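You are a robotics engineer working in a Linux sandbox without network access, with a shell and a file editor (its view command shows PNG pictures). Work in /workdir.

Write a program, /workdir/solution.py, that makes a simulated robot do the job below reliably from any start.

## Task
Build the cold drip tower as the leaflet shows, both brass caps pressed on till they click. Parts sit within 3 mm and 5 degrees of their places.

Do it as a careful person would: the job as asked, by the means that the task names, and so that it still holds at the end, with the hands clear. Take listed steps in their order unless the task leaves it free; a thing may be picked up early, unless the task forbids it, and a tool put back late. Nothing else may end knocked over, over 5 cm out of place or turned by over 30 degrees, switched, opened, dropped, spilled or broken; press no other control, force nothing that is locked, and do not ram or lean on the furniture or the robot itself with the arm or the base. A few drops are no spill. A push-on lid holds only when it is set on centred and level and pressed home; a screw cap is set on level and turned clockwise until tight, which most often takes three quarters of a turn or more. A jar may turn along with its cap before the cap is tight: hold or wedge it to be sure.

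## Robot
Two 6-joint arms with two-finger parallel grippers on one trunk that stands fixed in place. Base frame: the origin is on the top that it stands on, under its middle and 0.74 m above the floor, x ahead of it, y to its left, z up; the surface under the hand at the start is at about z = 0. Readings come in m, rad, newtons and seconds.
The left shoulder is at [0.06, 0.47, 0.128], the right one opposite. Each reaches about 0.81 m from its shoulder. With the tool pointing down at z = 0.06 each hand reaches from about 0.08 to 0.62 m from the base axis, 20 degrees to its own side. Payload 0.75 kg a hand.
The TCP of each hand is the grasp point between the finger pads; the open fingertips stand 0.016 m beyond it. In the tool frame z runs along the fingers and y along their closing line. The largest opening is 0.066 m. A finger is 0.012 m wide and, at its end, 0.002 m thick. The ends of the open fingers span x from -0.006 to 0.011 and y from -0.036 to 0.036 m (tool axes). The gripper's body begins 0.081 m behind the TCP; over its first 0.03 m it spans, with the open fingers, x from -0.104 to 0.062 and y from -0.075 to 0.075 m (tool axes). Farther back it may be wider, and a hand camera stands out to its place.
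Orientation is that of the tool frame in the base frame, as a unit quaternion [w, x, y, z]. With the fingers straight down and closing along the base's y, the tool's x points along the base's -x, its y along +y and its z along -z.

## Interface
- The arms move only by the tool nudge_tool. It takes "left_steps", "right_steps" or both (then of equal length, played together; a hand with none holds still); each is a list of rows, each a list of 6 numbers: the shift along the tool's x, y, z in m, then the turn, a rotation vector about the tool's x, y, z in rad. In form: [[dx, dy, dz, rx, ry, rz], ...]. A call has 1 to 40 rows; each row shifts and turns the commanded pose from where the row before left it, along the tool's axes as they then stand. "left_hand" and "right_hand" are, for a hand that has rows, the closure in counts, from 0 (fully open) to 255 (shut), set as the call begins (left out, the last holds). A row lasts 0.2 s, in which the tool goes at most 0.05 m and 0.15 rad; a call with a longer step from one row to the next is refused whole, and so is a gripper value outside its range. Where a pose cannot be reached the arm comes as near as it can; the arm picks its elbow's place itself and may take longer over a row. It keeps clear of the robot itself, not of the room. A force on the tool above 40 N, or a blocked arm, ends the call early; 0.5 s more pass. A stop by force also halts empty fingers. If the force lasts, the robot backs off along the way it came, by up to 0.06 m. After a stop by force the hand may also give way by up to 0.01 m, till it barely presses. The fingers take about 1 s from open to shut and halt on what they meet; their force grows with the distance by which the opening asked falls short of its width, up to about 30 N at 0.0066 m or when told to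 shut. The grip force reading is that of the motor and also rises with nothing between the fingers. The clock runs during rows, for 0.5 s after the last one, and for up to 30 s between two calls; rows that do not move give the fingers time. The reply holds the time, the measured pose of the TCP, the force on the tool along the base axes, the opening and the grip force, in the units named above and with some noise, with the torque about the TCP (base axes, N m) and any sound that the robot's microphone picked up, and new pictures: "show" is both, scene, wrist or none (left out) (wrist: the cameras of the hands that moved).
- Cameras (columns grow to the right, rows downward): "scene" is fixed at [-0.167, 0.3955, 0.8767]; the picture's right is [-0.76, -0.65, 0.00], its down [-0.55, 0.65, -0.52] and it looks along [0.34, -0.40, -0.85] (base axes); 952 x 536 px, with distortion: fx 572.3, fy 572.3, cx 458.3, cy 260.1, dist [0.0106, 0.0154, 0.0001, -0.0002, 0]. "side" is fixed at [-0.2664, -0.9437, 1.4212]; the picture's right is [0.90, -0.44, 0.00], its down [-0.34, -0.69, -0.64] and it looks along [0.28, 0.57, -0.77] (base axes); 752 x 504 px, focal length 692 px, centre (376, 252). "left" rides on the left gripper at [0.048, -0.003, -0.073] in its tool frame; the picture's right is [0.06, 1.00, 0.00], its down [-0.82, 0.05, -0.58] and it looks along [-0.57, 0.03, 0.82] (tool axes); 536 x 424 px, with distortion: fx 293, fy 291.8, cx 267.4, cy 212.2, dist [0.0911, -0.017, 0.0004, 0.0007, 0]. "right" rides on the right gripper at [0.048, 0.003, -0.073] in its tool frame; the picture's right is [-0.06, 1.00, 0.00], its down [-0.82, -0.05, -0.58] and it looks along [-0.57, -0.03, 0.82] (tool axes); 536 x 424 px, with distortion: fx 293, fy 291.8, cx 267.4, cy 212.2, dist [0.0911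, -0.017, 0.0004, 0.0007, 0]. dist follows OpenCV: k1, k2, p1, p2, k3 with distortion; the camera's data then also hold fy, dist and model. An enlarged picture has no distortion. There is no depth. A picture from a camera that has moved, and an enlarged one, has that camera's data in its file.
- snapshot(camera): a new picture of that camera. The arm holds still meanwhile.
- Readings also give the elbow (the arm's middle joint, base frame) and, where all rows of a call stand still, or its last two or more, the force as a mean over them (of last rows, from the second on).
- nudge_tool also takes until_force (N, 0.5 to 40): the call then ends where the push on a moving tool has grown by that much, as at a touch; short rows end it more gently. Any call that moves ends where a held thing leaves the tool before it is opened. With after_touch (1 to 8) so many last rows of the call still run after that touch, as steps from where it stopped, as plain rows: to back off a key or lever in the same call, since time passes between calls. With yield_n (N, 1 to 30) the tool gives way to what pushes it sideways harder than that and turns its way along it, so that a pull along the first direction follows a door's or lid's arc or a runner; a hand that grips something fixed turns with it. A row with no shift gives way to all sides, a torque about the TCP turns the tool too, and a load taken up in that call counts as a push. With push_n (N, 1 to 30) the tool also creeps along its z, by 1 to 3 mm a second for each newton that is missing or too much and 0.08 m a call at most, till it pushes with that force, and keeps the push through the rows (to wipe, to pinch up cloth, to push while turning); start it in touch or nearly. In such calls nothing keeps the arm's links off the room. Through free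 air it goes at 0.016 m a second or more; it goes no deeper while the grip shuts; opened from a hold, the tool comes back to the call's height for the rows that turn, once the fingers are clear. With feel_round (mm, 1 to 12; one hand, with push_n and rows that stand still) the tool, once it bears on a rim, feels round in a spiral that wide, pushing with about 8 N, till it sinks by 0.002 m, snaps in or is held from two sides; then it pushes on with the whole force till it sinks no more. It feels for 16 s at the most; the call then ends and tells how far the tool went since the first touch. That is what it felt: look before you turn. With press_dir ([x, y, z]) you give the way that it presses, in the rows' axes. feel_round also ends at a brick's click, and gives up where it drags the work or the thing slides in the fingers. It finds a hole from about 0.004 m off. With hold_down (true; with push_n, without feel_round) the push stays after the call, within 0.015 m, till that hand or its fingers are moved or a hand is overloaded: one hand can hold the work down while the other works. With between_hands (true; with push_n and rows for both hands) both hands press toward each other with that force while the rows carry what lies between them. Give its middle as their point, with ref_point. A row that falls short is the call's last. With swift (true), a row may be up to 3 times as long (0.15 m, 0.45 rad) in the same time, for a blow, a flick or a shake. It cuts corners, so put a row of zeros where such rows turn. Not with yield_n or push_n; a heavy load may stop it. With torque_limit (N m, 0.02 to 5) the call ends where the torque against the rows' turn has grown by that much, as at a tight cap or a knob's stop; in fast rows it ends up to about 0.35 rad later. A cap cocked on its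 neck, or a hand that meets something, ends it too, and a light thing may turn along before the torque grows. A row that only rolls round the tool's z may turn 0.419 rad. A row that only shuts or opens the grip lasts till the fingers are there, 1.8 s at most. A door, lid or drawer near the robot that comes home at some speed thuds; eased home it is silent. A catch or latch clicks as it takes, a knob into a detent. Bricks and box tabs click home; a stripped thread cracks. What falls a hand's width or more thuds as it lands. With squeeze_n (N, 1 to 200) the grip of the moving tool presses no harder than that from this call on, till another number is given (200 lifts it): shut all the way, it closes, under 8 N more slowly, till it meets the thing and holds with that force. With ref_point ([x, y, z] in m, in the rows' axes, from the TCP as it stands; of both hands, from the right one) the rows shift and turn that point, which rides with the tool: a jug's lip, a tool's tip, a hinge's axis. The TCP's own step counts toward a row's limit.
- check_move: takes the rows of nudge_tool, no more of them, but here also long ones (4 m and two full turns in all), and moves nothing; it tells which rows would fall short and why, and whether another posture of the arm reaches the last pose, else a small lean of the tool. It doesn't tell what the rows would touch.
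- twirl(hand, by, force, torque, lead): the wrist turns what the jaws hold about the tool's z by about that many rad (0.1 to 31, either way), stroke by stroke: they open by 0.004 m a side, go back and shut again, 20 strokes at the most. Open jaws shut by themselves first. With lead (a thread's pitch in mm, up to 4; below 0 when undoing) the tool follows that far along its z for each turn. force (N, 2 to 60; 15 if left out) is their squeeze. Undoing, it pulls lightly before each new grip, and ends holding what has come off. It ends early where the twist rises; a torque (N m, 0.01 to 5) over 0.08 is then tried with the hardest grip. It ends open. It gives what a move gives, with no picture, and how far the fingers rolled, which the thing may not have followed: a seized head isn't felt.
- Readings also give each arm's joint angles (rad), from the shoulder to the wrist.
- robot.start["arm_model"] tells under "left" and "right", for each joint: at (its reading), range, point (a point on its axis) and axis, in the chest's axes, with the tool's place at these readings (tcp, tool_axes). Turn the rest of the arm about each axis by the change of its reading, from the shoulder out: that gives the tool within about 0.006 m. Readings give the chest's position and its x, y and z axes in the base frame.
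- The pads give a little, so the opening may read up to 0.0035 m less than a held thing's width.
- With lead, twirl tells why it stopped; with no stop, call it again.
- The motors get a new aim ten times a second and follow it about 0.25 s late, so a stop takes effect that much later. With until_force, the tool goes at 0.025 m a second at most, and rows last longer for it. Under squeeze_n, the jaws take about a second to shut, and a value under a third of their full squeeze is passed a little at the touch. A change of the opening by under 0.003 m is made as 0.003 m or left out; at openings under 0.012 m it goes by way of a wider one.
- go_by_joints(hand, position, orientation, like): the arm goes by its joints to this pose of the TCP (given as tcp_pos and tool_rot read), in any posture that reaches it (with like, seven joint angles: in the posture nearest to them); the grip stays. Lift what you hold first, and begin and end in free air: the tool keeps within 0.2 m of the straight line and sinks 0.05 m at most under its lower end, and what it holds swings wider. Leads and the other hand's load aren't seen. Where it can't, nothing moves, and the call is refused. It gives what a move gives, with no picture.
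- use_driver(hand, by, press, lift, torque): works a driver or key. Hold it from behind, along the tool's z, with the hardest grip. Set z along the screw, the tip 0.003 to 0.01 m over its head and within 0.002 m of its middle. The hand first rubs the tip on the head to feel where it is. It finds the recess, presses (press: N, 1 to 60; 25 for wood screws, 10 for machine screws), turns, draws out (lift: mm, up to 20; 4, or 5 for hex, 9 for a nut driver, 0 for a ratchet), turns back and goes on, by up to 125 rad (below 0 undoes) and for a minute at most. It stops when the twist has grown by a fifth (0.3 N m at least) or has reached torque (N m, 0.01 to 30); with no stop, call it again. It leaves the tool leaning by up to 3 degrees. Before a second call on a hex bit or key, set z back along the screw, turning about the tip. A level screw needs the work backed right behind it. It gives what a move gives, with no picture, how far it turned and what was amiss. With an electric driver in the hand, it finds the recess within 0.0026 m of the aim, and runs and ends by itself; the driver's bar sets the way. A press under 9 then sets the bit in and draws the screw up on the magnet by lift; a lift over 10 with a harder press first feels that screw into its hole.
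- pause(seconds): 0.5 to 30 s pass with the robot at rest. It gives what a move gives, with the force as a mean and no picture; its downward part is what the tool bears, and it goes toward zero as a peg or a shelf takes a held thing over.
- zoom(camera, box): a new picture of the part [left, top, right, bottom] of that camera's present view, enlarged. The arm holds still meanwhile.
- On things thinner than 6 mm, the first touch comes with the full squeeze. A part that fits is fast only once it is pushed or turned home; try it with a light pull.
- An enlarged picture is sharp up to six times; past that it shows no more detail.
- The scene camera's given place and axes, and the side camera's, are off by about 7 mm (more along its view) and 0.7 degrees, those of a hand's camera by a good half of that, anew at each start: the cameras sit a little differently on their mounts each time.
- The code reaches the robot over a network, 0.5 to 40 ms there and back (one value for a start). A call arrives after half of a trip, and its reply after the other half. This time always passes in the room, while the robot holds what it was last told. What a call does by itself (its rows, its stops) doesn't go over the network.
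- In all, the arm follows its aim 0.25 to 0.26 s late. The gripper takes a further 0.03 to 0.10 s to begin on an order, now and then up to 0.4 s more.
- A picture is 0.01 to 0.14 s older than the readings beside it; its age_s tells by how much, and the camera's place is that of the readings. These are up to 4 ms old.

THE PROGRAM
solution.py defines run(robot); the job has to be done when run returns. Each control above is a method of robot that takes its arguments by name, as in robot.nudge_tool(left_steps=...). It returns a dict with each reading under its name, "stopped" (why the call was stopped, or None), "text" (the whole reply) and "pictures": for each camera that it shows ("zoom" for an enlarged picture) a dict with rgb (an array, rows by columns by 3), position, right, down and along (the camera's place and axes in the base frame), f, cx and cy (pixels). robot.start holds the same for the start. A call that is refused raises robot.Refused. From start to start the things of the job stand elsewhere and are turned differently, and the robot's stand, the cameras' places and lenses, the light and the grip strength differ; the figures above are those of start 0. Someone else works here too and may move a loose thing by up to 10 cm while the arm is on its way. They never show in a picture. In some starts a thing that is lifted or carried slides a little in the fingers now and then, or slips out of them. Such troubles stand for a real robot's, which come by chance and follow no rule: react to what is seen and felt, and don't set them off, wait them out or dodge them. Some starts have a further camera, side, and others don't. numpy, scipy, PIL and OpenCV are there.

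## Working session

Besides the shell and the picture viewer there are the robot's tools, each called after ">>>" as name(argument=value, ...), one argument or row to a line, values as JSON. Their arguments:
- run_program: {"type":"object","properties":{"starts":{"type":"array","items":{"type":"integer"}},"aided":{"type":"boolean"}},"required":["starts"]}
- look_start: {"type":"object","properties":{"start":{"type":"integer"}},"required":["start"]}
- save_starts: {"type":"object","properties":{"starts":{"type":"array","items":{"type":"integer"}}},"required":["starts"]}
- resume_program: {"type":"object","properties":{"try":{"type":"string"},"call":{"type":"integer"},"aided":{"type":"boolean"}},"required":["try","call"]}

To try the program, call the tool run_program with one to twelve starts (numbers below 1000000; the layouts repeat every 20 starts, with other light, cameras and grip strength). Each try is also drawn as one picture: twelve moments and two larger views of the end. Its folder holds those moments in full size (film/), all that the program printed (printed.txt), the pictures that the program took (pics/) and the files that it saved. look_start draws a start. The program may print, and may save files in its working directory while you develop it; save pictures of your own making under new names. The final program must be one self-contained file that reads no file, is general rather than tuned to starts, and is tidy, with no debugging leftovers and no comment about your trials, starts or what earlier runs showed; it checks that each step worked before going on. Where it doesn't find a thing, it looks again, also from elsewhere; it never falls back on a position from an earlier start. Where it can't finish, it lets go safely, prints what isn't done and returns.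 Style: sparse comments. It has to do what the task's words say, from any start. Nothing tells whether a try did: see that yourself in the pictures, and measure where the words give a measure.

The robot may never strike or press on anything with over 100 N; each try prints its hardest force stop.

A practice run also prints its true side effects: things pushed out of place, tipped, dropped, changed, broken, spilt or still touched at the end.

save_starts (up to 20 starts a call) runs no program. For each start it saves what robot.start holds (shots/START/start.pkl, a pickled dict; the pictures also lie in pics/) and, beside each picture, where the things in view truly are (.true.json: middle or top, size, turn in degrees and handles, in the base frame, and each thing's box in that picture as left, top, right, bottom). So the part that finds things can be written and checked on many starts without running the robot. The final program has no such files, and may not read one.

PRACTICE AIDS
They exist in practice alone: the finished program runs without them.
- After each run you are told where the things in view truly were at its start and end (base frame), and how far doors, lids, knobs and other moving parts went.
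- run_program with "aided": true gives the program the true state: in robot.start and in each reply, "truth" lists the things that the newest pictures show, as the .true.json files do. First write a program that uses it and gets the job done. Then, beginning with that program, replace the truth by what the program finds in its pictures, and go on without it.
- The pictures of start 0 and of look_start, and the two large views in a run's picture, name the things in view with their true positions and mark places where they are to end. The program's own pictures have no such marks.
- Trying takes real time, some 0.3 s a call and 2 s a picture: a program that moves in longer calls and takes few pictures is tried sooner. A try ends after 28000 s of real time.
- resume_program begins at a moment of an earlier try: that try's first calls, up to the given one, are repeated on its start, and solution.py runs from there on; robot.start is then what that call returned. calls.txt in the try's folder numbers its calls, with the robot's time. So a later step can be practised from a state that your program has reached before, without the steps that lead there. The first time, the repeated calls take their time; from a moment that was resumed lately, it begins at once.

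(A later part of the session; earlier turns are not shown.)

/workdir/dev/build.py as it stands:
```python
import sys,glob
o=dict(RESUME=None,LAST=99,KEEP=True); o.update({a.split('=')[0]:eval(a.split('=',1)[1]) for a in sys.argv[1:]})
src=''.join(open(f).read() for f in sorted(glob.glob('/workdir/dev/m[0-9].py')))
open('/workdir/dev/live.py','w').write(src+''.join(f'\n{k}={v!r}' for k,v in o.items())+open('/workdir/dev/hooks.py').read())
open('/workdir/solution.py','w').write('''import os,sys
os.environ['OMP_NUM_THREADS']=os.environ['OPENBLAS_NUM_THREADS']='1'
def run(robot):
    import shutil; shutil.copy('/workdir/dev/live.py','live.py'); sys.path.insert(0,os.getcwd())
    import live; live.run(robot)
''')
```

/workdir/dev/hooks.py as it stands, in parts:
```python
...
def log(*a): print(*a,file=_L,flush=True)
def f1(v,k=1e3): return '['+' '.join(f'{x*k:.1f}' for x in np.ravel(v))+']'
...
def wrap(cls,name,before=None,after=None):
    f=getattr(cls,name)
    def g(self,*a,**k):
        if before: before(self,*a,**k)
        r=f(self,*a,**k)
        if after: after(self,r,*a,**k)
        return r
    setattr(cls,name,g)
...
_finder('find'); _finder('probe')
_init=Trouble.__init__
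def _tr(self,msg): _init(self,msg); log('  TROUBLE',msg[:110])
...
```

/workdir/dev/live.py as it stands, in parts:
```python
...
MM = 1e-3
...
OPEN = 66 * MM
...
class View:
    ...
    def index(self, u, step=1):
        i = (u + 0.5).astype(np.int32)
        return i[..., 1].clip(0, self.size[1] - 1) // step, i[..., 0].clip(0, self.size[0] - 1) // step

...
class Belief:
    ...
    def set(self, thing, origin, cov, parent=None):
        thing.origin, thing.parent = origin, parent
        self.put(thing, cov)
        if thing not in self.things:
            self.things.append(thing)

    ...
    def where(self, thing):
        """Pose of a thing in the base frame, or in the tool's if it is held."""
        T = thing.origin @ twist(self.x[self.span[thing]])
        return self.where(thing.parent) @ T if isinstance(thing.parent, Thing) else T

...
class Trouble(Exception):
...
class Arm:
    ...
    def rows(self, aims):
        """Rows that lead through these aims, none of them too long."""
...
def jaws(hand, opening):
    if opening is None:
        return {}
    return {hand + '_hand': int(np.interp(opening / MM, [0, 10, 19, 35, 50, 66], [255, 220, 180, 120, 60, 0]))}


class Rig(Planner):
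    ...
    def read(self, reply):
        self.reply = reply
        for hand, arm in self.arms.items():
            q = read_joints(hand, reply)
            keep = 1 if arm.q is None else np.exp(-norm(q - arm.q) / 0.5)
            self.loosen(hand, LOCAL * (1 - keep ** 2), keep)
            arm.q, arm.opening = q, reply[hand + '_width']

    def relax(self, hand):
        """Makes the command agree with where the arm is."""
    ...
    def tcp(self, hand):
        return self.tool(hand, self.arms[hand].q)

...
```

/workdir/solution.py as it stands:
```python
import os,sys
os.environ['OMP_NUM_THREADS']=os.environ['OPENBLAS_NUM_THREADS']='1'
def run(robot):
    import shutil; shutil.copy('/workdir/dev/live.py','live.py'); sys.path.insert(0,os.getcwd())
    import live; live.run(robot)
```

```bash
cd /workdir/runs; grep -n -B3 -A8 "!!" 014_start41/log.txt | grep -v "steer\|snap" | cut -c1-200 | head -60; grep -l "left the\|slipped\|no longer" */log.txt
```

```text
174-   press 6 err [-0.0 -3.5 -0.1 0.2 1.1 0.6] off [0.3 0.0 1.4] [0.1 0.2] F [-1.9, -4.0, 9.8] lever [-0.0 558.9 402.1 17.0 101.6 -0.0]
175-   press 11 err [-0.6 -3.8 0.2 -0.2 0.7 0.4] off [0.2 0.4 1.3] [0.1 0.2] F [-0.4, -2.6, 14.3] lever [-0.0 558.9 402.1 17.0 101.6 -0.0]
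177-   press 16 err [-1.3 -6.1 -0.0 -0.8 2.5 -0.0] off [0.2 1.1 0.1] [0.1 0.2] F [1.3, 2.1, 20.4] lever [-0.0 558.9 402.1 17.0 101.6 -0.0]
178-  look 61 c316 t475  l:cap0.54 r:cap0.70
179- INSPECT cap [-0.1 0.1 0.5] 0.4 True
180-FILL 12 cap call 316 cpu 95
181- take left cap at [399.6 106.0 9.9] lean 90 tilt 1.60
182-  look 62 c318 t491  l:glass0.16 l:cap0.61
183-  look 63 c320 t494  l:cap0.48
184-  gripped width 18.4 force 32.7 inhand [11.5 -0.0 9.2] ax [-57.3 0.0 1.2]
--
189-  look 67 c333 t518  l:cap0.60
190-  look 68 c335 t521  l:cap0.53
191-  gripped width 18.7 force 32.7 inhand [12.8 -0.0 16.1] ax [-44.8 0.0 -35.8]
192:   !! 342 nudge_tool stopped in row 12 (left hand): the held thing left the tool; the commanded pose is now the measured one ['heard: thud', 'stopped in row 12 (left hand): the held thing left the
193-  TROUBLE the move was cut short: stopped in row 12 (left hand): the held thing left the tool; the commanded pose is now the measured one
194- RESCAN ['cap']
195-  look 69 c348 t545  
196-  look 70 c350 t550  
197-  look 71 c352 t553  
198-  look 72 c354 t556  l:board0.02 l:cap0.69
199-  look 73 c356 t558  l:board0.01 l:cap0.40
200-  look 74 c358 t562  l:board0.08 l:cap0.60
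--
218-   press 6 err [-0.1 -0.7 -0.2 -2.1 0.6 -5.3] off [0.3 -0.5 1.0] [-0.2 -0.0] F [-1.4, 2.8, 9.5] lever [-0.0 508.8 395.8 -116.3 -12.5 -0.0]
220-   press 11 err [-0.2 -2.7 0.3 -2.1 0.3 -5.2] off [0.2 -0.6 0.2] [-0.2 -0.1] F [-1.1, 3.3, 13.7] lever [-0.0 508.8 395.8 -116.3 -12.5 -0.0]
221-  look 84 c394 t623  l:cap0.40 r:board0.21 r:cap0.75
222- INSPECT cap [0.1 0.1 0.8] 0.4 True
223-FILL 13 glass call 394 cpu 129
224- take right glass at [268.6 -223.2 9.6] lean 0 tilt 0.50
225-  look 85 c396 t627  r:glass0.39 r:carafe0.19
226-  look 86 c398 t630  r:glass0.35 r:carafe0.14
227-  gripped width 57.1 force 33.1 inhand [24.9 -0.0 50.1] ax [-26.9 0.0 -50.6]
228:   !! 403 nudge_tool stopped in row 6 (right hand): the held thing left the tool; the commanded pose is now the measured one ['stopped in row 6 (right hand): the held thing left the tool; the comm
229-  TROUBLE the move was cut short: stopped in row 6 (right hand): the held thing left the tool; the commanded pose is now the measured one
230- RESCAN ['glass']
231-  look 87 c409 t651  
232-  look 88 c411 t656  
233-  look 89 c413 t659  
234-  look 90 c415 t662  
235-  look 91 c417 t665  
236-  look 92 c419 t668  
014_start41/log.txt
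```

```bash
cd /workdir/dev; python3 - <<'E'
s=open('build.py').read()
s=s.replace("KEEP=True)","KEEP=True,DROP=0,KINDS=None)"); open('build.py','w').write(s)
s=open('hooks.py').read()
s=s.replace("_init=Trouble.__init__","""_send=Rig.send; _D=dict(done=set(),at=None)
def _plan(self,hand,thing):
    r=_D.setdefault('rng',np.random.default_rng(int(abs(self.where(self.base)[0,3])*1e7))); k=self.slots.index(self.cur)
    _D['at']=int(r.uniform(2,32)) if k not in _D['done'] and r.uniform()<DROP and (not KINDS or thing.kind in KINDS) else None; _D['done'].add(k)
wrap(Job,'attach',after=lambda s,r,h,t:_plan(s,h,t))
wrap(Job,'insert',before=lambda s,*a:_D.update(at=None))
def _drop(self,rows,rest=1,**o):
    for h,r in rows.items():
        if _D['at'] is not None and self.arms[h].load:
            if _D['at']<len(r):
                k=_D['at']; _D['at']=None; t=self.arms[h].load
                if k: _send(self,{h:r[:k]},rest=0)
                log('  DROP',t.kind,f1((self.tcp(h)@self.where(t))[:3,3]),'call',self.robot.n)
                _send(self,{h:r[k:k+1]},rest=2,**jaws(h,min(self.arms[h].opening+6*MM,OPEN))); self.relax(h); raise Trouble('dropped')
            _D['at']-=len(r)
    return _send(self,rows,rest,**o)
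Rig.send=_drop
_init=Trouble.__init__""")
open('hooks.py','w').write(s)
E
python3 build.py DROP=0.3
```

```text
(no output)
```

>>> run_program(
  starts=[20,21,22,23,24,26],
)

```text
start 20: the program ran to its end; ended at 2380 s after 958 calls; force stops 0; side effects: none; picture: runs/020_start20/film.png
truly, at the start (base frame, m): drip tower base middle [0.186, -0.062, 0.017], turned -9.0 degrees; long dark post middle [0.318, 0.33, 0.064], turned -90.0 degrees; short pale post middle [0.318, -0.31, 0.057], turned -90.0 degrees; wooden deck middle [0.386, 0.265, 0.015], turned -90.0 degrees; long dark post middle [0.318, 0.27, 0.064], turned -90.0 degrees; short pale post middle [0.318, -0.37, 0.057], turned -90.0 degrees; wooden deck middle [0.384, -0.233, 0.015], turned 88.0 degrees; glass carafe middle [0.327, 0.099, 0.037], turned 5.0 degrees; white carafe lid middle [0.176, 0.228, 0.017], turned 79.0 degrees; amber coffee chamber middle [0.212, 0.351, 0.037], turned 123.0 degrees; filter plunger middle [0.244, 0.196, 0.037], turned -97.0 degrees; black chamber lid middle [0.124, 0.298, 0.007], turned -166.0 degrees; blue water glass middle [0.218, -0.22, 0.04], turned -90.0 degrees; drip needle middle [0.291, -0.225, 0.051], turned -32.0 degrees; blue lid middle [0.241, -0.34, 0.017], turned -90.0 degrees; brass cap middle [0.399, 0.105, 0.011], turned 115.0 degrees
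truly, at the end (base frame, m): drip tower base middle [0.186, -0.062, 0.017], turned -9.0 degrees; long dark post middle [0.257, -0.074, 0.074], turned -156.0 degrees; short pale post middle [0.115, -0.051, 0.161], turned 150.0 degrees; wooden deck middle [0.204, -0.164, 0.015], turned -179.0 degrees; long dark post middle [0.115, -0.051, 0.074], turned 103.0 degrees; short pale post middle [0.257, -0.074, 0.161], turned -46.0 degrees; wooden deck middle [0.186, -0.062, 0.109], turned -9.0 degrees; glass carafe middle [0.186, -0.063, 0.044], turned -37.0 degrees; white carafe lid middle [0.186, -0.064, 0.075], turned 79.0 degrees; amber coffee chamber middle [0.186, -0.063, 0.129], turned -92.0 degrees; filter plunger middle [0.185, -0.063, 0.145], turned -96.0 degrees; black chamber lid middle [0.186, -0.062, 0.157], turned -110.0 degrees; blue water glass middle [0.218, -0.221, 0.04], turned -91.0 degrees; drip needle middle [0.291, -0.225, 0.051], turned -32.0 degrees; blue lid middle [0.241, -0.34, 0.017], turned -90.0 degrees; brass cap middle [0.399, 0.105, 0.011], turned 115.0 degrees
deck: dropped
chamber: dropped
pale post: dropped
deck: dropped
deck: the move was cut short: stopped in row 25 (right hand): the held thing left the tool; the commanded pose is now the measured one
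deck: there is no way to take it
deck: there is no way to take it
deck: there is no way to take it
deck: there is no way to take it
deck: there is no way to take it
deck: there is no way to take it
deck: there is no way to take it
deck: there is no way to take it
Not in place: deck, cap, cap, glass, needle, blue lid

start 21: the program ran to its end; ended at 1100 s after 656 calls; force stops 0; side effects: none; picture: runs/020_start21/film.png
truly, at the start (base frame, m): drip tower base middle [0.245, -0.008, 0.017], turned -149.0 degrees; long dark post middle [0.368, 0.33, 0.064], turned -90.0 degrees; short pale post middle [0.368, -0.31, 0.057], turned -90.0 degrees; wooden deck middle [0.436, 0.265, 0.015], turned -90.0 degrees; long dark post middle [0.368, 0.27, 0.064], turned -90.0 degrees; short pale post middle [0.368, -0.37, 0.057], turned -90.0 degrees; wooden deck middle [0.469, -0.4, 0.014], turned 115.0 degrees; glass carafe middle [0.363, 0.17, 0.04], turned -90.0 degrees; white carafe lid middle [0.147, 0.3, 0.007], turned -120.0 degrees; amber coffee chamber middle [0.288, 0.36, 0.037], turned -81.0 degrees; filter plunger middle [0.293, 0.245, 0.037], turned -90.0 degrees; black chamber lid middle [0.272, 0.18, 0.017], turned 151.0 degrees; blue water glass middle [0.268, -0.22, 0.04], turned -90.0 degrees; drip needle middle [0.353, -0.413, 0.041], turned -75.0 degrees; blue lid middle [0.285, -0.391, 0.017], turned 138.0 degrees; brass cap middle [0.397, 0.098, 0.01], turned -3.0 degrees
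truly, at the end (base frame, m): drip tower base middle [0.245, -0.008, 0.017], turned -149.0 degrees; long dark post middle [0.184, -0.045, 0.074], turned -164.0 degrees; short pale post middle [0.308, 0.03, 0.161], turned -21.0 degrees; wooden deck middle [0.246, -0.007, 0.109], turned 31.0 degrees; long dark post middle [0.307, 0.03, 0.074], turned -96.0 degrees; short pale post middle [0.184, -0.044, 0.161], turned -27.0 degrees; wooden deck middle [0.246, -0.007, 0.189], turned -149.0 degrees; glass carafe middle [0.246, -0.008, 0.044], turned -122.0 degrees; white carafe lid middle [0.246, -0.009, 0.075], turned -21.0 degrees; amber coffee chamber middle [0.246, -0.007, 0.129], turned -124.0 degrees; filter plunger middle [0.246, -0.007, 0.145], turned -160.0 degrees; black chamber lid middle [0.246, -0.007, 0.157], turned 133.0 degrees; blue water glass middle [0.247, -0.006, 0.212], turned -37.0 degrees; drip needle middle [0.247, -0.006, 0.219], turned -31.0 degrees; blue lid middle [0.247, -0.006, 0.243], turned 83.0 degrees; brass cap middle [0.184, -0.044, 0.205], turned -30.0 degrees
deck: dropped
plunger: dropped
pale post: dropped
cap: dropped
needle: dropped
blue lid: dropped
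The tower is built and both caps have clicked.

start 22: the program ran to its end; ended at 1131 s after 649 calls; force stops 0; side effects: none; picture: runs/020_start22/film.png
truly, at the start (base frame, m): drip tower base middle [0.234, -0.057, 0.017], turned 147.0 degrees; long dark post middle [0.368, 0.28, 0.064], turned -90.0 degrees; short pale post middle [0.368, -0.36, 0.057], turned -90.0 degrees; wooden deck middle [0.436, 0.215, 0.015], turned -90.0 degrees; long dark post middle [0.368, 0.22, 0.064], turned -90.0 degrees; short pale post middle [0.368, -0.42, 0.057], turned -90.0 degrees; wooden deck middle [0.436, -0.355, 0.015], turned -90.0 degrees; glass carafe middle [0.363, 0.12, 0.04], turned -90.0 degrees; white carafe lid middle [0.229, 0.103, 0.017], turned 13.0 degrees; amber coffee chamber middle [0.257, 0.371, 0.024], turned -4.0 degrees; filter plunger middle [0.293, 0.195, 0.037], turned -90.0 degrees; black chamber lid middle [0.144, 0.214, 0.007], turned 154.0 degrees; blue water glass middle [0.147, -0.211, 0.03], turned -31.0 degrees; drip needle middle [0.384, -0.21, 0.051], turned -134.0 degrees; blue lid middle [0.302, -0.444, 0.017], turned 1.0 degrees; brass cap middle [0.381, 0.04, 0.01], turned 7.0 degrees
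truly, at the end (base frame, m): drip tower base middle [0.234, -0.057, 0.017], turned 147.0 degrees; long dark post middle [0.295, -0.096, 0.074], turned -146.0 degrees; short pale post middle [0.295, -0.096, 0.161], turned -68.0 degrees; wooden deck middle [0.234, -0.058, 0.109], turned -33.0 degrees; long dark post middle [0.174, -0.018, 0.074], turned -180.0 degrees; short pale post middle [0.174, -0.018, 0.161], turned 27.0 degrees; wooden deck middle [0.234, -0.056, 0.189], turned -33.0 degrees; glass carafe middle [0.234, -0.057, 0.044], turned -130.0 degrees; white carafe lid middle [0.234, -0.057, 0.075], turned -6.0 degrees; amber coffee chamber middle [0.235, -0.058, 0.129], turned 5.0 degrees; filter plunger middle [0.235, -0.058, 0.145], turned -154.0 degrees; black chamber lid middle [0.235, -0.058, 0.157], turned -148.0 degrees; blue water glass middle [0.234, -0.057, 0.212], turned -62.0 degrees; drip needle middle [0.234, -0.057, 0.219], turned -129.0 degrees; blue lid middle [0.234, -0.057, 0.243], turned 101.0 degrees; brass cap middle [0.295, -0.096, 0.205], turned -141.0 degrees
dark post: dropped
chamber: the move was cut short: stopped in row 6 (left hand): the held thing left the tool; the commanded pose is now the measured one
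pale post: dropped
cap: dropped
cap: the cap has shifted
cap: the cap has shifted
cap: the cap has shifted
cap: the cap is not where it was
blue lid: dropped
The tower is built and both caps have clicked.

start 23: the program ran to its end; ended at 3095 s after 1224 calls; force stops 0; side effects: none; picture: runs/020_start23/film.png
truly, at the start (base frame, m): drip tower base middle [0.338, -0.024, 0.017], turned -44.0 degrees; long dark post middle [0.368, 0.33, 0.064], turned -90.0 degrees; short pale post middle [0.368, -0.31, 0.057], turned -90.0 degrees; wooden deck middle [0.436, 0.265, 0.015], turned -90.0 degrees; long dark post middle [0.368, 0.27, 0.064], turned -90.0 degrees; short pale post middle [0.368, -0.37, 0.057], turned -90.0 degrees; wooden deck middle [0.474, -0.383, 0.014], turned -60.0 degrees; glass carafe middle [0.337, 0.146, 0.04], turned 26.0 degrees; white carafe lid middle [0.253, 0.17, 0.017], turned -90.0 degrees; amber coffee chamber middle [0.303, 0.43, 0.024], turned 1.0 degrees; filter plunger middle [0.293, 0.245, 0.037], turned -90.0 degrees; black chamber lid middle [0.182, 0.236, 0.009], turned -118.0 degrees; blue water glass middle [0.163, -0.144, 0.03], turned 116.0 degrees; drip needle middle [0.261, -0.411, 0.041], turned -54.0 degrees; blue lid middle [0.296, -0.224, 0.017], turned -118.0 degrees; brass cap middle [0.436, 0.142, 0.021], turned -90.0 degrees
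truly, at the end (base frame, m): drip tower base middle [0.338, -0.023, 0.017], turned -44.0 degrees; long dark post middle [0.286, 0.026, 0.074], turned -120.0 degrees; short pale post middle [0.39, -0.074, 0.161], turned -70.0 degrees; wooden deck middle [0.339, -0.024, 0.189], turned -44.0 degrees; long dark post middle [0.39, -0.074, 0.074], turned -93.0 degrees; short pale post middle [0.286, 0.026, 0.161], turned -34.0 degrees; wooden deck middle [0.338, -0.023, 0.109], turned 136.0 degrees; glass carafe middle [0.338, -0.024, 0.044], turned 15.0 degrees; white carafe lid middle [0.339, -0.024, 0.075], turned -116.0 degrees; amber coffee chamber middle [0.338, -0.023, 0.129], turned 146.0 degrees; filter plunger middle [0.338, -0.024, 0.145], turned -90.0 degrees; black chamber lid middle [0.338, -0.023, 0.157], turned -1.0 degrees; blue water glass middle [0.339, -0.022, 0.212], turned 2.0 degrees; drip needle middle [0.365, -0.13, 0.024], turned 14.0 degrees; blue lid middle [0.296, -0.224, 0.017], turned -119.0 degrees; brass cap middle [0.286, 0.026, 0.205], turned -83.0 degrees
dark post: dropped
chamber: dropped
plunger: dropped
plunger: there is no way to take it
cap: dropped
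glass: dropped
needle: dropped
needle: there is no way to take it
needle: there is no way to take it
needle: there is no way to take it
needle: there is no way to take it
needle: there is no way to take it
needle: there is no way to take it
needle: there is no way to take it
needle: there is no way to take it
needle: there is no way to take it
Not in place: plunger, needle, blue lid

start 24: the program ran to its end; ended at 865 s after 542 calls; force stops 0; side effects: none; picture: runs/020_start24/film.png
truly, at the start (base frame, m): drip tower base middle [0.266, 0.039, 0.017], turned 141.0 degrees; long dark post middle [0.368, 0.38, 0.064], turned -90.0 degrees; short pale post middle [0.368, -0.26, 0.057], turned -90.0 degrees; wooden deck middle [0.436, 0.315, 0.015], turned -90.0 degrees; long dark post middle [0.368, 0.32, 0.064], turned -90.0 degrees; short pale post middle [0.368, -0.32, 0.057], turned -90.0 degrees; wooden deck middle [0.436, -0.255, 0.015], turned -90.0 degrees; glass carafe middle [0.365, 0.198, 0.04], turned -90.0 degrees; white carafe lid middle [0.141, 0.263, 0.007], turned 105.0 degrees; amber coffee chamber middle [0.267, 0.481, 0.024], turned 174.0 degrees; filter plunger middle [0.297, 0.34, 0.037], turned 67.0 degrees; black chamber lid middle [0.224, 0.276, 0.017], turned -117.0 degrees; blue water glass middle [0.268, -0.126, 0.04], turned 170.0 degrees; drip needle middle [0.316, -0.19, 0.051], turned 104.0 degrees; blue lid middle [0.293, -0.278, 0.017], turned -7.0 degrees; brass cap middle [0.305, 0.232, 0.021], turned 73.0 degrees
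truly, at the end (base frame, m): drip tower base middle [0.266, 0.039, 0.017], turned 141.0 degrees; long dark post middle [0.322, -0.007, 0.074], turned -135.0 degrees; short pale post middle [0.211, 0.085, 0.161], turned 21.0 degrees; wooden deck middle [0.267, 0.039, 0.189], turned -39.0 degrees; long dark post middle [0.211, 0.084, 0.074], turned -164.0 degrees; short pale post middle [0.322, -0.007, 0.161], turned -56.0 degrees; wooden deck middle [0.266, 0.038, 0.109], turned 141.0 degrees; glass carafe middle [0.266, 0.039, 0.044], turned -124.0 degrees; white carafe lid middle [0.267, 0.039, 0.075], turned 109.0 degrees; amber coffee chamber middle [0.267, 0.038, 0.129], turned -23.0 degrees; filter plunger middle [0.267, 0.038, 0.145], turned 29.0 degrees; black chamber lid middle [0.267, 0.038, 0.157], turned -98.0 degrees; blue water glass middle [0.267, 0.039, 0.212], turned 155.0 degrees; drip needle middle [0.266, 0.039, 0.219], turned 101.0 degrees; blue lid middle [0.267, 0.039, 0.243], turned 73.0 degrees; brass cap middle [0.322, -0.007, 0.205], turned 9.0 degrees
white lid: dropped
plunger: dropped
pale post: dropped
The tower is built and both caps have clicked.

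start 26: the program ran to its end; ended at 1275 s after 722 calls; force stops 0; side effects: none; picture: runs/020_start26/film.png
truly, at the start (base frame, m): drip tower base middle [0.256, -0.118, 0.017], turned -169.0 degrees; long dark post middle [0.368, 0.23, 0.064], turned -90.0 degrees; short pale post middle [0.368, -0.41, 0.057], turned -90.0 degrees; wooden deck middle [0.436, 0.165, 0.015], turned -90.0 degrees; long dark post middle [0.368, 0.17, 0.064], turned -90.0 degrees; short pale post middle [0.368, -0.47, 0.057], turned -90.0 degrees; wooden deck middle [0.436, -0.405, 0.015], turned -90.0 degrees; glass carafe middle [0.363, 0.07, 0.04], turned -90.0 degrees; white carafe lid middle [0.279, 0.065, 0.017], turned -46.0 degrees; amber coffee chamber middle [0.302, 0.257, 0.037], turned 22.0 degrees; filter plunger middle [0.304, 0.157, 0.037], turned 34.0 degrees; black chamber lid middle [0.182, 0.229, 0.009], turned 30.0 degrees; blue water glass middle [0.156, -0.241, 0.03], turned 61.0 degrees; drip needle middle [0.331, -0.373, 0.051], turned -93.0 degrees; blue lid middle [0.271, -0.408, 0.017], turned 82.0 degrees; brass cap middle [0.45, -0.003, 0.01], turned -4.0 degrees
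truly, at the end (base frame, m): drip tower base middle [0.256, -0.118, 0.017], turned -169.0 degrees; long dark post middle [0.186, -0.132, 0.074], turned 141.0 degrees; short pale post middle [0.327, -0.104, 0.161], turned -39.0 degrees; wooden deck middle [0.256, -0.118, 0.189], turned 11.0 degrees; long dark post middle [0.327, -0.104, 0.074], turned -87.0 degrees; short pale post middle [0.185, -0.131, 0.161], turned 6.0 degrees; wooden deck middle [0.256, -0.119, 0.109], turned 11.0 degrees; glass carafe middle [0.257, -0.118, 0.044], turned -51.0 degrees; white carafe lid middle [0.256, -0.118, 0.075], turned -17.0 degrees; amber coffee chamber middle [0.255, -0.119, 0.129], turned -70.0 degrees; filter plunger middle [0.255, -0.118, 0.145], turned -3.0 degrees; black chamber lid middle [0.255, -0.118, 0.157], turned 123.0 degrees; blue water glass middle [0.256, -0.117, 0.212], turned 5.0 degrees; drip needle middle [0.256, -0.117, 0.219], turned -71.0 degrees; blue lid middle [0.256, -0.117, 0.243], turned 43.0 degrees; brass cap middle [0.185, -0.131, 0.205], turned -43.0 degrees
white lid: dropped
dark post: dropped
plunger: the plunger is not where it was
pale post: dropped
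deck: dropped
deck: the move was cut short: stopped in row 4 (right hand): the held thing left the tool; the commanded pose is now the measured one
cap: dropped
The tower is built and both caps have clicked.
```

```bash
cd /workdir/runs; for s in 20 22 23 26; do echo "== $s"; grep -v "steer\|stir\|  look\|snap\|SITS True\|pressed\|RESCAN\|probe\|FILL" 020_start$s/log.txt | sed 's/the move was cut short: //; s/; the commanded.*//; s/rescanned; missing \(\[[^]]*\]\).*/rescanned \1/' | awk '/DROP|TROUBLE/{c=5; if(p2)print p2; if(p1)print p1; p1=p2=""} c>0{print;c--;next} {p2=p1;p1=$0}' | grep -v "TROUBLE dropped\|!!\|rescanned \[\]" | cut -c1-110 | uniq | head -n 42; done
```

```text
== 20
 take right deck at [384.4 -235.3 9.9] lean 0 tilt 0.25
  gripped width 55.1 force 32.9 inhand [5.7 -0.0 18.4] ax [-14.3 0.0 -55.5]
  DROP deck [385.4 -235.2 122.3] call 136
    find deck 0.97 ('[384.8 -235.1 9.7]', 3)
 take right deck at [385.2 -235.5 9.7] lean 0 tilt 0.00
  gripped width 55.1 force 32.6 inhand [3.4 -0.0 16.8] ax [0.1 0.0 -57.3]
 take left chamber at [213.2 349.0 10.1] lean 0 tilt 0.50
  gripped width 47.0 force 32.8 inhand [25.9 0.0 44.0] ax [-27.6 -0.0 -50.2]
  DROP chamber [191.6 58.6 118.8] call 196
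    find chamber 0.62 ('[135.7 14.7 23.8]', 88)
    find chamber 0.22 ('[116.1 24.7 7.3]', 2)
    find chamber 0.08 ('[267.4 -92.3 139.4]', 84)
    find chamber 0.60 ('[136.8 15.1 25.1]', 89)
 take right pale post at [318.1 -312.1 9.9] lean 0 tilt 0.50
  gripped width 20.5 force 32.7 inhand [32.1 -0.0 60.7] ax [-27.2 0.0 -50.4]
  DROP pale post [248.6 -269.3 122.5] call 385
    find pale post 0.55 ('[255.5 -278.0 22.6]', 91)
    find pale post 0.12 ('[250.7 -14.4 19.3]', 18)
    find pale post 0.36 ('[275.6 -61.0 104.9]', 87)
    find pale post 0.56 ('[255.6 -278.4 23.1]', 92)
 take left deck at [386.5 263.3 9.9] lean 0 tilt 0.50
  gripped width 55.1 force 33.4 inhand [6.9 0.0 19.2] ax [-27.5 -0.0 -50.3]
  DROP deck [387.4 -47.8 35.5] call 486
    find deck 1.26 ('[387.6 -47.3 -0.2]', 1)
 take right deck at [387.2 -47.1 -0.1] lean 0 tilt 0.00
  gripped width 55.1 force 32.8 inhand [4.1 0.0 22.4] ax [-0.1 -0.0 -57.3]
  TROUBLE stopped in row 25 (right hand): the held thing left the tool
    find deck 0.74 ('[204.6 -165.2 9.7]', 2)
    find deck 0.27 ('[263.4 -107.1 11.4]', 1)
    find deck 0.42 ('[187.2 -61.8 102.3]', 1)
    find deck 0.71 ('[205.3 -165.6 10.2]', 0)
    find deck 0.45 ('[187.0 -64.0 104.0]', 1)
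  TROUBLE there is no way to take it
    find deck 0.72 ('[204.6 -165.4 10.1]', 2)
    find deck 0.20 ('[260.4 -105.3 6.1]', 4)
    find deck 0.44 ('[186.4 -63.8 103.6]', 1)
    find deck 0.72 ('[204.3 -165.2 9.3]', 0)
    find deck 0.43 ('[186.5 -64.3 103.8]', 0)
  TROUBLE there is no way to take it
    find deck 0.71 ('[204.6 -165.6 10.2]', 1)
    find deck 0.18 ('[126.9 -19.6 14.2]', 5)
    find deck 0.35 ('[185.3 -66.3 105.8]', 2)
== 22
 take left dark post at [365.3 283.7 9.6] lean 0 tilt 0.50
  gripped width 20.5 force 32.2 inhand [40.2 0.0 72.3] ax [-27.4 -0.0 -50.3]
  DROP dark post [366.7 283.1 141.3] call 90
    find dark post 1.17 ('[364.7 284.5 10.1]', 0)
 take left dark post at [365.1 283.7 9.9] lean 0 tilt 0.50
  gripped width 20.5 force 32.0 inhand [41.1 -0.0 72.6] ax [-27.7 0.0 -50.2]
  gripped width 46.6 force 31.1 inhand [38.3 -0.0 32.4] ax [-44.9 0.0 -35.6]
  TROUBLE stopped in row 6 (left hand): the held thing left the tool
    find chamber 1.17 ('[221.2 406.0 -0.2]', 1)
 take left chamber at [221.4 406.5 0.0] lean 0 tilt 0.50
  gripped width 46.9 force 31.8 inhand [25.7 -0.0 44.3] ax [-27.5 0.0 -50.3]
 take right pale post at [368.5 -356.3 10.2] lean 0 tilt 0.25
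  gripped width 20.5 force 32.0 inhand [19.2 -0.0 66.2] ax [-14.0 0.0 -55.6]
  DROP pale post [370.0 -355.7 44.2] call 317
    find pale post 1.05 ('[368.1 -355.9 9.1]', 0)
 take right pale post at [368.4 -356.2 9.9] lean 0 tilt 0.25
  gripped width 20.5 force 31.8 inhand [19.2 -0.0 66.3] ax [-14.3 0.0 -55.5]
 take left cap at [379.6 54.3 9.2] lean 87 tilt 1.35
  gripped width 18.5 force 31.9 inhand [14.3 -0.0 19.1] ax [-56.0 0.0 -12.3]
  DROP cap [380.4 53.5 45.9] call 424
    find cap 0.97 ('[369.6 4.6 11.8]', 98)
 take left cap at [368.5 4.0 11.1] lean 97 tilt 1.90
  TROUBLE the cap has shifted
 take right cap at [369.7 1.9 24.2] lean 96 tilt 1.35
  TROUBLE the cap has shifted
 take right cap at [373.0 0.6 17.1] lean 96 tilt 1.60
  TROUBLE the cap has shifted
 take left cap at [371.4 2.5 13.5] lean 103 tilt 1.90
  TROUBLE the cap is not where it was
    find cap 1.00 ('[361.0 -12.2 8.3]', 85)
 take left cap at [360.9 -11.6 9.6] lean 88 tilt 1.05
  gripped width 18.5 force 32.4 inhand [12.7 -0.0 14.2] ax [-49.6 0.0 -28.6]
 take right blue lid at [302.9 -440.6 10.1] lean 1 tilt 0.50
  gripped width 56.8 force 32.1 inhand [10.7 -0.0 22.4] ax [-27.4 0.0 -50.3]
  DROP blue lid [336.4 -308.6 155.9] call 580
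    find blue lid 1.11 ('[300.0 -311.2 10.6]', 3)
 take right blue lid at [299.2 -311.6 9.6] lean 0 tilt 0.50
  gripped width 56.5 force 32.2 inhand [10.8 0.0 21.2] ax [-27.6 -0.0 -50.2]
== 23
 take left dark post at [364.2 272.2 9.8] lean 0 tilt 0.50
  gripped width 20.5 force 32.2 inhand [41.4 -0.0 73.2] ax [-27.6 0.0 -50.2]
  DROP dark post [414.3 98.9 85.5] call 88
    find dark post 1.13 ('[414.9 95.5 -0.1]', 1)
 take left dark post at [415.8 96.2 -0.1] lean 0 tilt 0.50
  gripped width 20.3 force 32.1 inhand [40.3 -0.0 73.2] ax [-27.4 0.0 -50.3]
 take left chamber at [299.5 404.4 23.5] lean 90 tilt 0.90
  gripped width 46.3 force 31.9 inhand [39.0 0.0 32.5] ax [-44.8 -0.0 -35.7]
  DROP chamber [394.7 196.5 100.7] call 194
    find chamber 0.77 ('[270.4 70.3 23.7]', 91)
 take left chamber at [270.8 69.9 24.3] lean 91 tilt 1.35
  gripped width 46.5 force 31.8 inhand [43.7 0.0 15.1] ax [-55.9 -0.0 -12.4]
 take left plunger at [289.2 246.7 10.6] lean 0 tilt 0.50
  gripped width 6.8 force 31.8 inhand [29.7 -0.0 54.9] ax [-27.6 0.0 -50.2]
  DROP plunger [327.3 110.2 152.7] call 254
    find plunger 0.48 ('[145.0 411.8 15.8]', 84)
    find plunger 0.06 ('[335.0 -0.1 39.1]', 72)
    find plunger 0.04 ('[307.2 69.0 127.6]', 96)
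    find plunger 0.48 ('[144.5 411.7 15.9]', 82)
    find plunger 0.10 ('[410.9 -33.1 119.5]', 14)
  TROUBLE there is no way to take it
    find plunger 0.77 ('[328.4 106.1 5.8]', 20)
 take left plunger at [328.0 107.0 6.7] lean 20 tilt 0.70
  gripped width 6.8 force 32.0 inhand [38.6 -0.0 48.6] ax [-37.1 0.0 -43.7]
 take left cap at [432.8 144.4 10.3] lean 0 tilt 0.50
  gripped width 19.0 force 32.1 inhand [7.9 -0.0 21.0] ax [-27.2 0.0 -50.4]
  DROP cap [435.0 144.5 124.6] call 474
    find cap 1.11 ('[433.5 144.0 9.2]', 2)
 take left cap at [433.7 144.3 9.9] lean 0 tilt 0.50
  gripped width 17.7 force 32.4 inhand [12.1 -0.0 18.2] ax [-27.6 0.0 -50.2]
 take right glass at [161.3 -143.1 0.6] lean 0 tilt 0.50
  gripped width 57.2 force 31.8 inhand [30.2 0.0 50.5] ax [-27.6 -0.0 -50.2]
  DROP glass [191.3 -119.3 119.2] call 563
    find glass 0.70 ('[175.5 -59.8 26.9]', 90)
    find glass 0.00 False
    find glass 0.44 ('[209.1 17.6 223.3]', 85)
    find glass 0.04 ('[432.9 -51.1 139.5]', 90)
 take right needle at [260.8 -409.4 -0.1] lean 0 tilt 0.70
  gripped width 11.4 force 31.9 inhand [53.2 -0.0 67.6] ax [-37.0 0.0 -43.7]
  DROP needle [370.7 -170.2 287.0] call 661
    find needle 0.52 ('[370.1 -167.1 22.0]', 87)
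    find needle 0.49 ('[371.5 -166.8 22.4]', 86)
== 26
 take right white lid at [273.7 71.8 9.9] lean 0 tilt 0.50
  gripped width 44.1 force 31.9 inhand [12.3 0.0 20.6] ax [-27.8 -0.0 -50.1]
  DROP white lid [273.6 71.0 43.4] call 65
    find white lid 0.90 ('[272.3 73.7 9.5]', 3)
 take right white lid at [273.3 71.2 10.0] lean 0 tilt 0.50
  gripped width 44.8 force 32.1 inhand [6.9 -0.0 19.2] ax [-27.2 0.0 -50.4]
 take left dark post at [361.5 178.0 10.0] lean 0 tilt 0.50
  gripped width 20.5 force 32.2 inhand [37.6 0.0 72.6] ax [-27.0 -0.0 -50.5]
  DROP dark post [367.0 142.5 58.3] call 126
    find dark post 1.10 ('[367.7 139.8 9.3]', 1)
 take left dark post at [367.5 140.6 9.9] lean 0 tilt 0.50
  gripped width 20.3 force 31.7 inhand [42.5 -0.0 72.8] ax [-27.6 0.0 -50.2]
  gripped width 46.4 force 32.0 inhand [27.4 0.0 45.0] ax [-27.7 -0.0 -50.1]
 take right plunger at [297.5 164.2 10.9] lean 0 tilt 0.70
  TROUBLE the plunger is not where it was
    find plunger 0.43 ('[490.3 -107.8 23.2]', 78)
    find plunger 0.02 ('[234.8 -83.4 11.9]', 79)
    find plunger 0.04 ('[262.8 -159.1 107.2]', 8)
    find plunger 0.29 ('[511.7 -143.5 24.5]', 58)
 take right pale post at [369.4 -462.5 9.8] lean 0 tilt 0.25
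  gripped width 20.3 force 32.3 inhand [19.9 -0.0 66.0] ax [-14.4 0.0 -55.5]
  DROP pale post [373.1 -462.3 66.5] call 368
    find pale post 0.88 ('[377.2 -458.9 20.9]', 90)
 take right pale post at [368.3 -402.5 10.0] lean 0 tilt 0.25
  gripped width 20.5 force 32.0 inhand [18.0 -0.0 66.1] ax [-13.8 0.0 -55.6]
 take left deck at [429.4 173.6 9.8] lean 0 tilt 0.25
  gripped width 55.1 force 32.0 inhand [6.7 -0.0 18.0] ax [-14.3 0.0 -55.5]
  DROP deck [318.1 54.1 50.7] call 450
    find deck 1.14 ('[317.7 55.1 11.2]', 1)
 take right deck at [317.7 54.0 9.9] lean 0 tilt 0.25
  gripped width 55.1 force 31.9 inhand [6.1 0.0 19.3] ax [-14.1 -0.0 -55.5]
  TROUBLE stopped in row 4 (right hand): the held thing left the tool
    find deck 0.92 ('[316.9 58.8 9.4]', 1)
 take right deck at [316.8 58.0 9.9] lean 0 tilt 0.25
  gripped width 55.1 force 32.0 inhand [1.3 -0.0 17.4] ax [14.3 0.0 -55.5]
 take right cap at [446.2 16.3 9.5] lean 90 tilt 1.05
  gripped width 18.7 force 32.0 inhand [12.8 0.0 15.4] ax [-49.6 -0.0 -28.6]
  DROP cap [472.5 -122.5 265.5] call 571
    find cap 0.91 ('[416.8 -1.3 -2.3]', 7)
 take right cap at [414.7 -2.5 -0.2] lean 0 tilt 0.50
  gripped width 18.9 force 32.2 inhand [11.5 0.0 19.6] ax [-27.7 -0.0 -50.2]
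```

```bash
cd /workdir/runs; grep REVIEW 020_*/log.txt | cut -c1-220; grep -A6 "take right deck at \[387.2" 020_start20/log.txt | cut -c1-200; grep -A40 "take right plunger at \[297.5" 020_start26/log.txt | grep -v "  look .*t[0-9]*  *$" | cut -c1-150 | head -24;  grep -B5 -A3 "row 6 (left" 020_start22/log.txt | cut -c1-150; grep -B5 "!!.*row 4 (right" 020_start26/log.txt | cut -c1-150
```

```text
020_start20/log.txt:REVIEW ['deck', 'cap', 'cap', 'glass', 'needle', 'blue lid'] caraf0.34 white0.68 dark 0.69 dark 0.81 deck0.68 chamb0.71 plung0.39 black0.77 pale 0.61 pale 0.73
020_start21/log.txt:REVIEW [] caraf0.55 white0.73 dark 0.88 dark 0.65 deck0.72 chamb0.69 plung0.31 black0.66 pale 0.78 pale 0.75 deck0.67 cap0.64 cap0.66 glass0.53 needl0.55 blue 0.62
020_start22/log.txt:REVIEW [] caraf0.54 white0.72 dark 0.79 dark 0.92 deck0.78 chamb0.73 plung0.43 black0.66 pale 0.81 pale 0.76 deck0.71 cap0.72 cap0.62 glass0.54 needl0.58 blue 0.64
020_start23/log.txt:REVIEW ['plunger', 'needle', 'blue lid'] caraf0.45 white0.74 dark 0.70 dark 0.73 deck0.77 chamb0.59 plung0.26 black0.60 pale 0.79 pale 0.81 deck0.64 cap0.50 cap0.55 glass0.43
020_start24/log.txt:REVIEW [] caraf0.47 white0.74 dark 0.74 dark 0.86 deck0.76 chamb0.72 plung0.40 black0.61 pale 0.79 pale 0.72 deck0.65 cap0.60 cap0.66 glass0.60 needl0.57 blue 0.64
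020_start26/log.txt:REVIEW [] caraf0.41 white0.72 dark 0.78 dark 0.81 deck0.68 chamb0.70 plung0.41 black0.63 pale 0.75 pale 0.69 deck0.67 cap0.66 cap0.61 glass0.56 needl0.56 blue 0.61
 take right deck at [387.2 -47.1 -0.1] lean 0 tilt 0.00
  look 145 c515 t1040  r:deck0.77
  look 146 c517 t1042  r:deck0.80
  gripped width 55.1 force 32.8 inhand [4.1 0.0 22.4] ax [-0.1 -0.0 -57.3]
   !! 524 nudge_tool stopped in row 25 (right hand): the held thing left the tool; the commanded pose is now the measured one ['heard: thud', 'stopped in row 25 (right hand): the held thing left the t
  TROUBLE the move was cut short: stopped in row 25 (right hand): the held thing left the tool; the commanded pose is no
 RESCAN ['deck']
 take right plunger at [297.5 164.2 10.9] lean 0 tilt 0.70
  look 56 c245 t409  r:plunge0.74
  look 57 c247 t411  r:plunge0.06
  TROUBLE the plunger is not where it was
 RESCAN ['plunger']
  look 63 c261 t440  r:carafe0.14
  look 68 c271 t455  r:carafe0.21
    probe plunger 0.00 ('[249.8 -110.0 181.6]', 180)
    find plunger 0.43 ('[490.3 -107.8 23.2]', 78)
    find plunger 0.02 ('[234.8 -83.4 11.9]', 79)
    find plunger 0.04 ('[262.8 -159.1 107.2]', 8)
    probe plunger 0.01 ('[250.5 -112.1 156.8]', 172)
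    find plunger 0.29 ('[511.7 -143.5 24.5]', 58)
    find plunger 0.02 ('[201.8 -163.7 63.3]', 97)
    find plunger 0.03 ('[262.8 -159.7 110.3]', 9)
    probe plunger 0.02 ('[248.4 -110.8 157.5]', 175)
    find plunger 0.32 ('[504.3 -97.0 26.3]', 76)
    find plunger 0.01 ('[272.1 -177.8 44.6]', 113)
    find plunger 0.03 ('[330.5 -103.9 169.8]', 169)
  look 75 c287 t531  l:peg0.22
  look 78 c293 t542  l:glass0.18
  look 80 c297 t547  l:peg0.24 l:peg0.15
FILL 5 chamber call 183 cpu 80
 take left chamber at [252.7 347.0 23.5] lean 90 tilt 0.90
  look 39 c185 t307  l:chambe0.69
  look 40 c187 t310  l:chambe0.75
  gripped width 46.6 force 31.1 inhand [38.3 -0.0 32.4] ax [-44.9 0.0 -35.6]
   !! 190 nudge_tool stopped in row 6 (left hand): the held thing left the tool; the commanded pose is now the measured one ['stopped in row 6 (left h
  TROUBLE the move was cut short: stopped in row 6 (left hand): the held thing left the tool; the commanded pose is now 
 RESCAN ['chamber']
  look 41 c196 t326  l:peg0.19
  look 42 c198 t331  
 rescanned; missing [] [('blue lid', '[271.2 -401.5 9.7]', 2), ('glass', '[154.3 -236.1 0.3]', 0), ('needle', '[330.8 -365.7 10.2]', 0), ('cap', '[446
 take right deck at [317.7 54.0 9.9] lean 0 tilt 0.25
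  look 135 c479 t873  r:deck0.78
  look 136 c481 t875  r:deck0.78
  gripped width 55.1 force 31.9 inhand [6.1 0.0 19.3] ax [-14.1 -0.0 -55.5]
   !! 488 nudge_tool stopped in row 4 (right hand): the held thing left the tool; the commanded pose is now the measured one ['stopped in row 4 (right
```

```bash
cd /workdir/runs; grep -A70 "take right plunger at \[297.5" 020_start26/log.txt | grep "plunger\|rescanned" | tail -n +14 | cut -c1-150 | head; python3 - <<'E'
import cv2,numpy as np
R='/workdir/runs/020_start'
ims=[cv2.resize(cv2.imread(f'{R}{s}/l{n:03d}.jpg')[:,:804],None,fx=.66,fy=.66,interpolation=cv2.INTER_AREA) for s,n in ((20,145),(20,146),(22,40),(26,56),(26,57),(26,136))]
cv2.imwrite('/workdir/v/a.png',np.vstack([np.hstack(ims[:3]),np.hstack(ims[3:])]))
E
```

```text
    find plunger 0.01 ('[272.1 -177.8 44.6]', 113)
    find plunger 0.03 ('[330.5 -103.9 169.8]', 169)
    probe plunger 0.02 ('[247.7 -111.4 157.8]', 172)
    find plunger 0.95 ('[260.1 89.5 10.6]', 1)
 rescanned; missing [] [('deck', '[429.4 173.8 9.8]', 0), ('blue lid', '[271.2 -401.5 9.9]', 1), ('black lid', '[175.5 234.6 1.9]', 7), ('glass', '[15
 take right plunger at [259.9 89.6 10.6] lean 0 tilt 0.50
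 SITS True plunger [0.1 2.1 -0.6] 0.8 0.55
```

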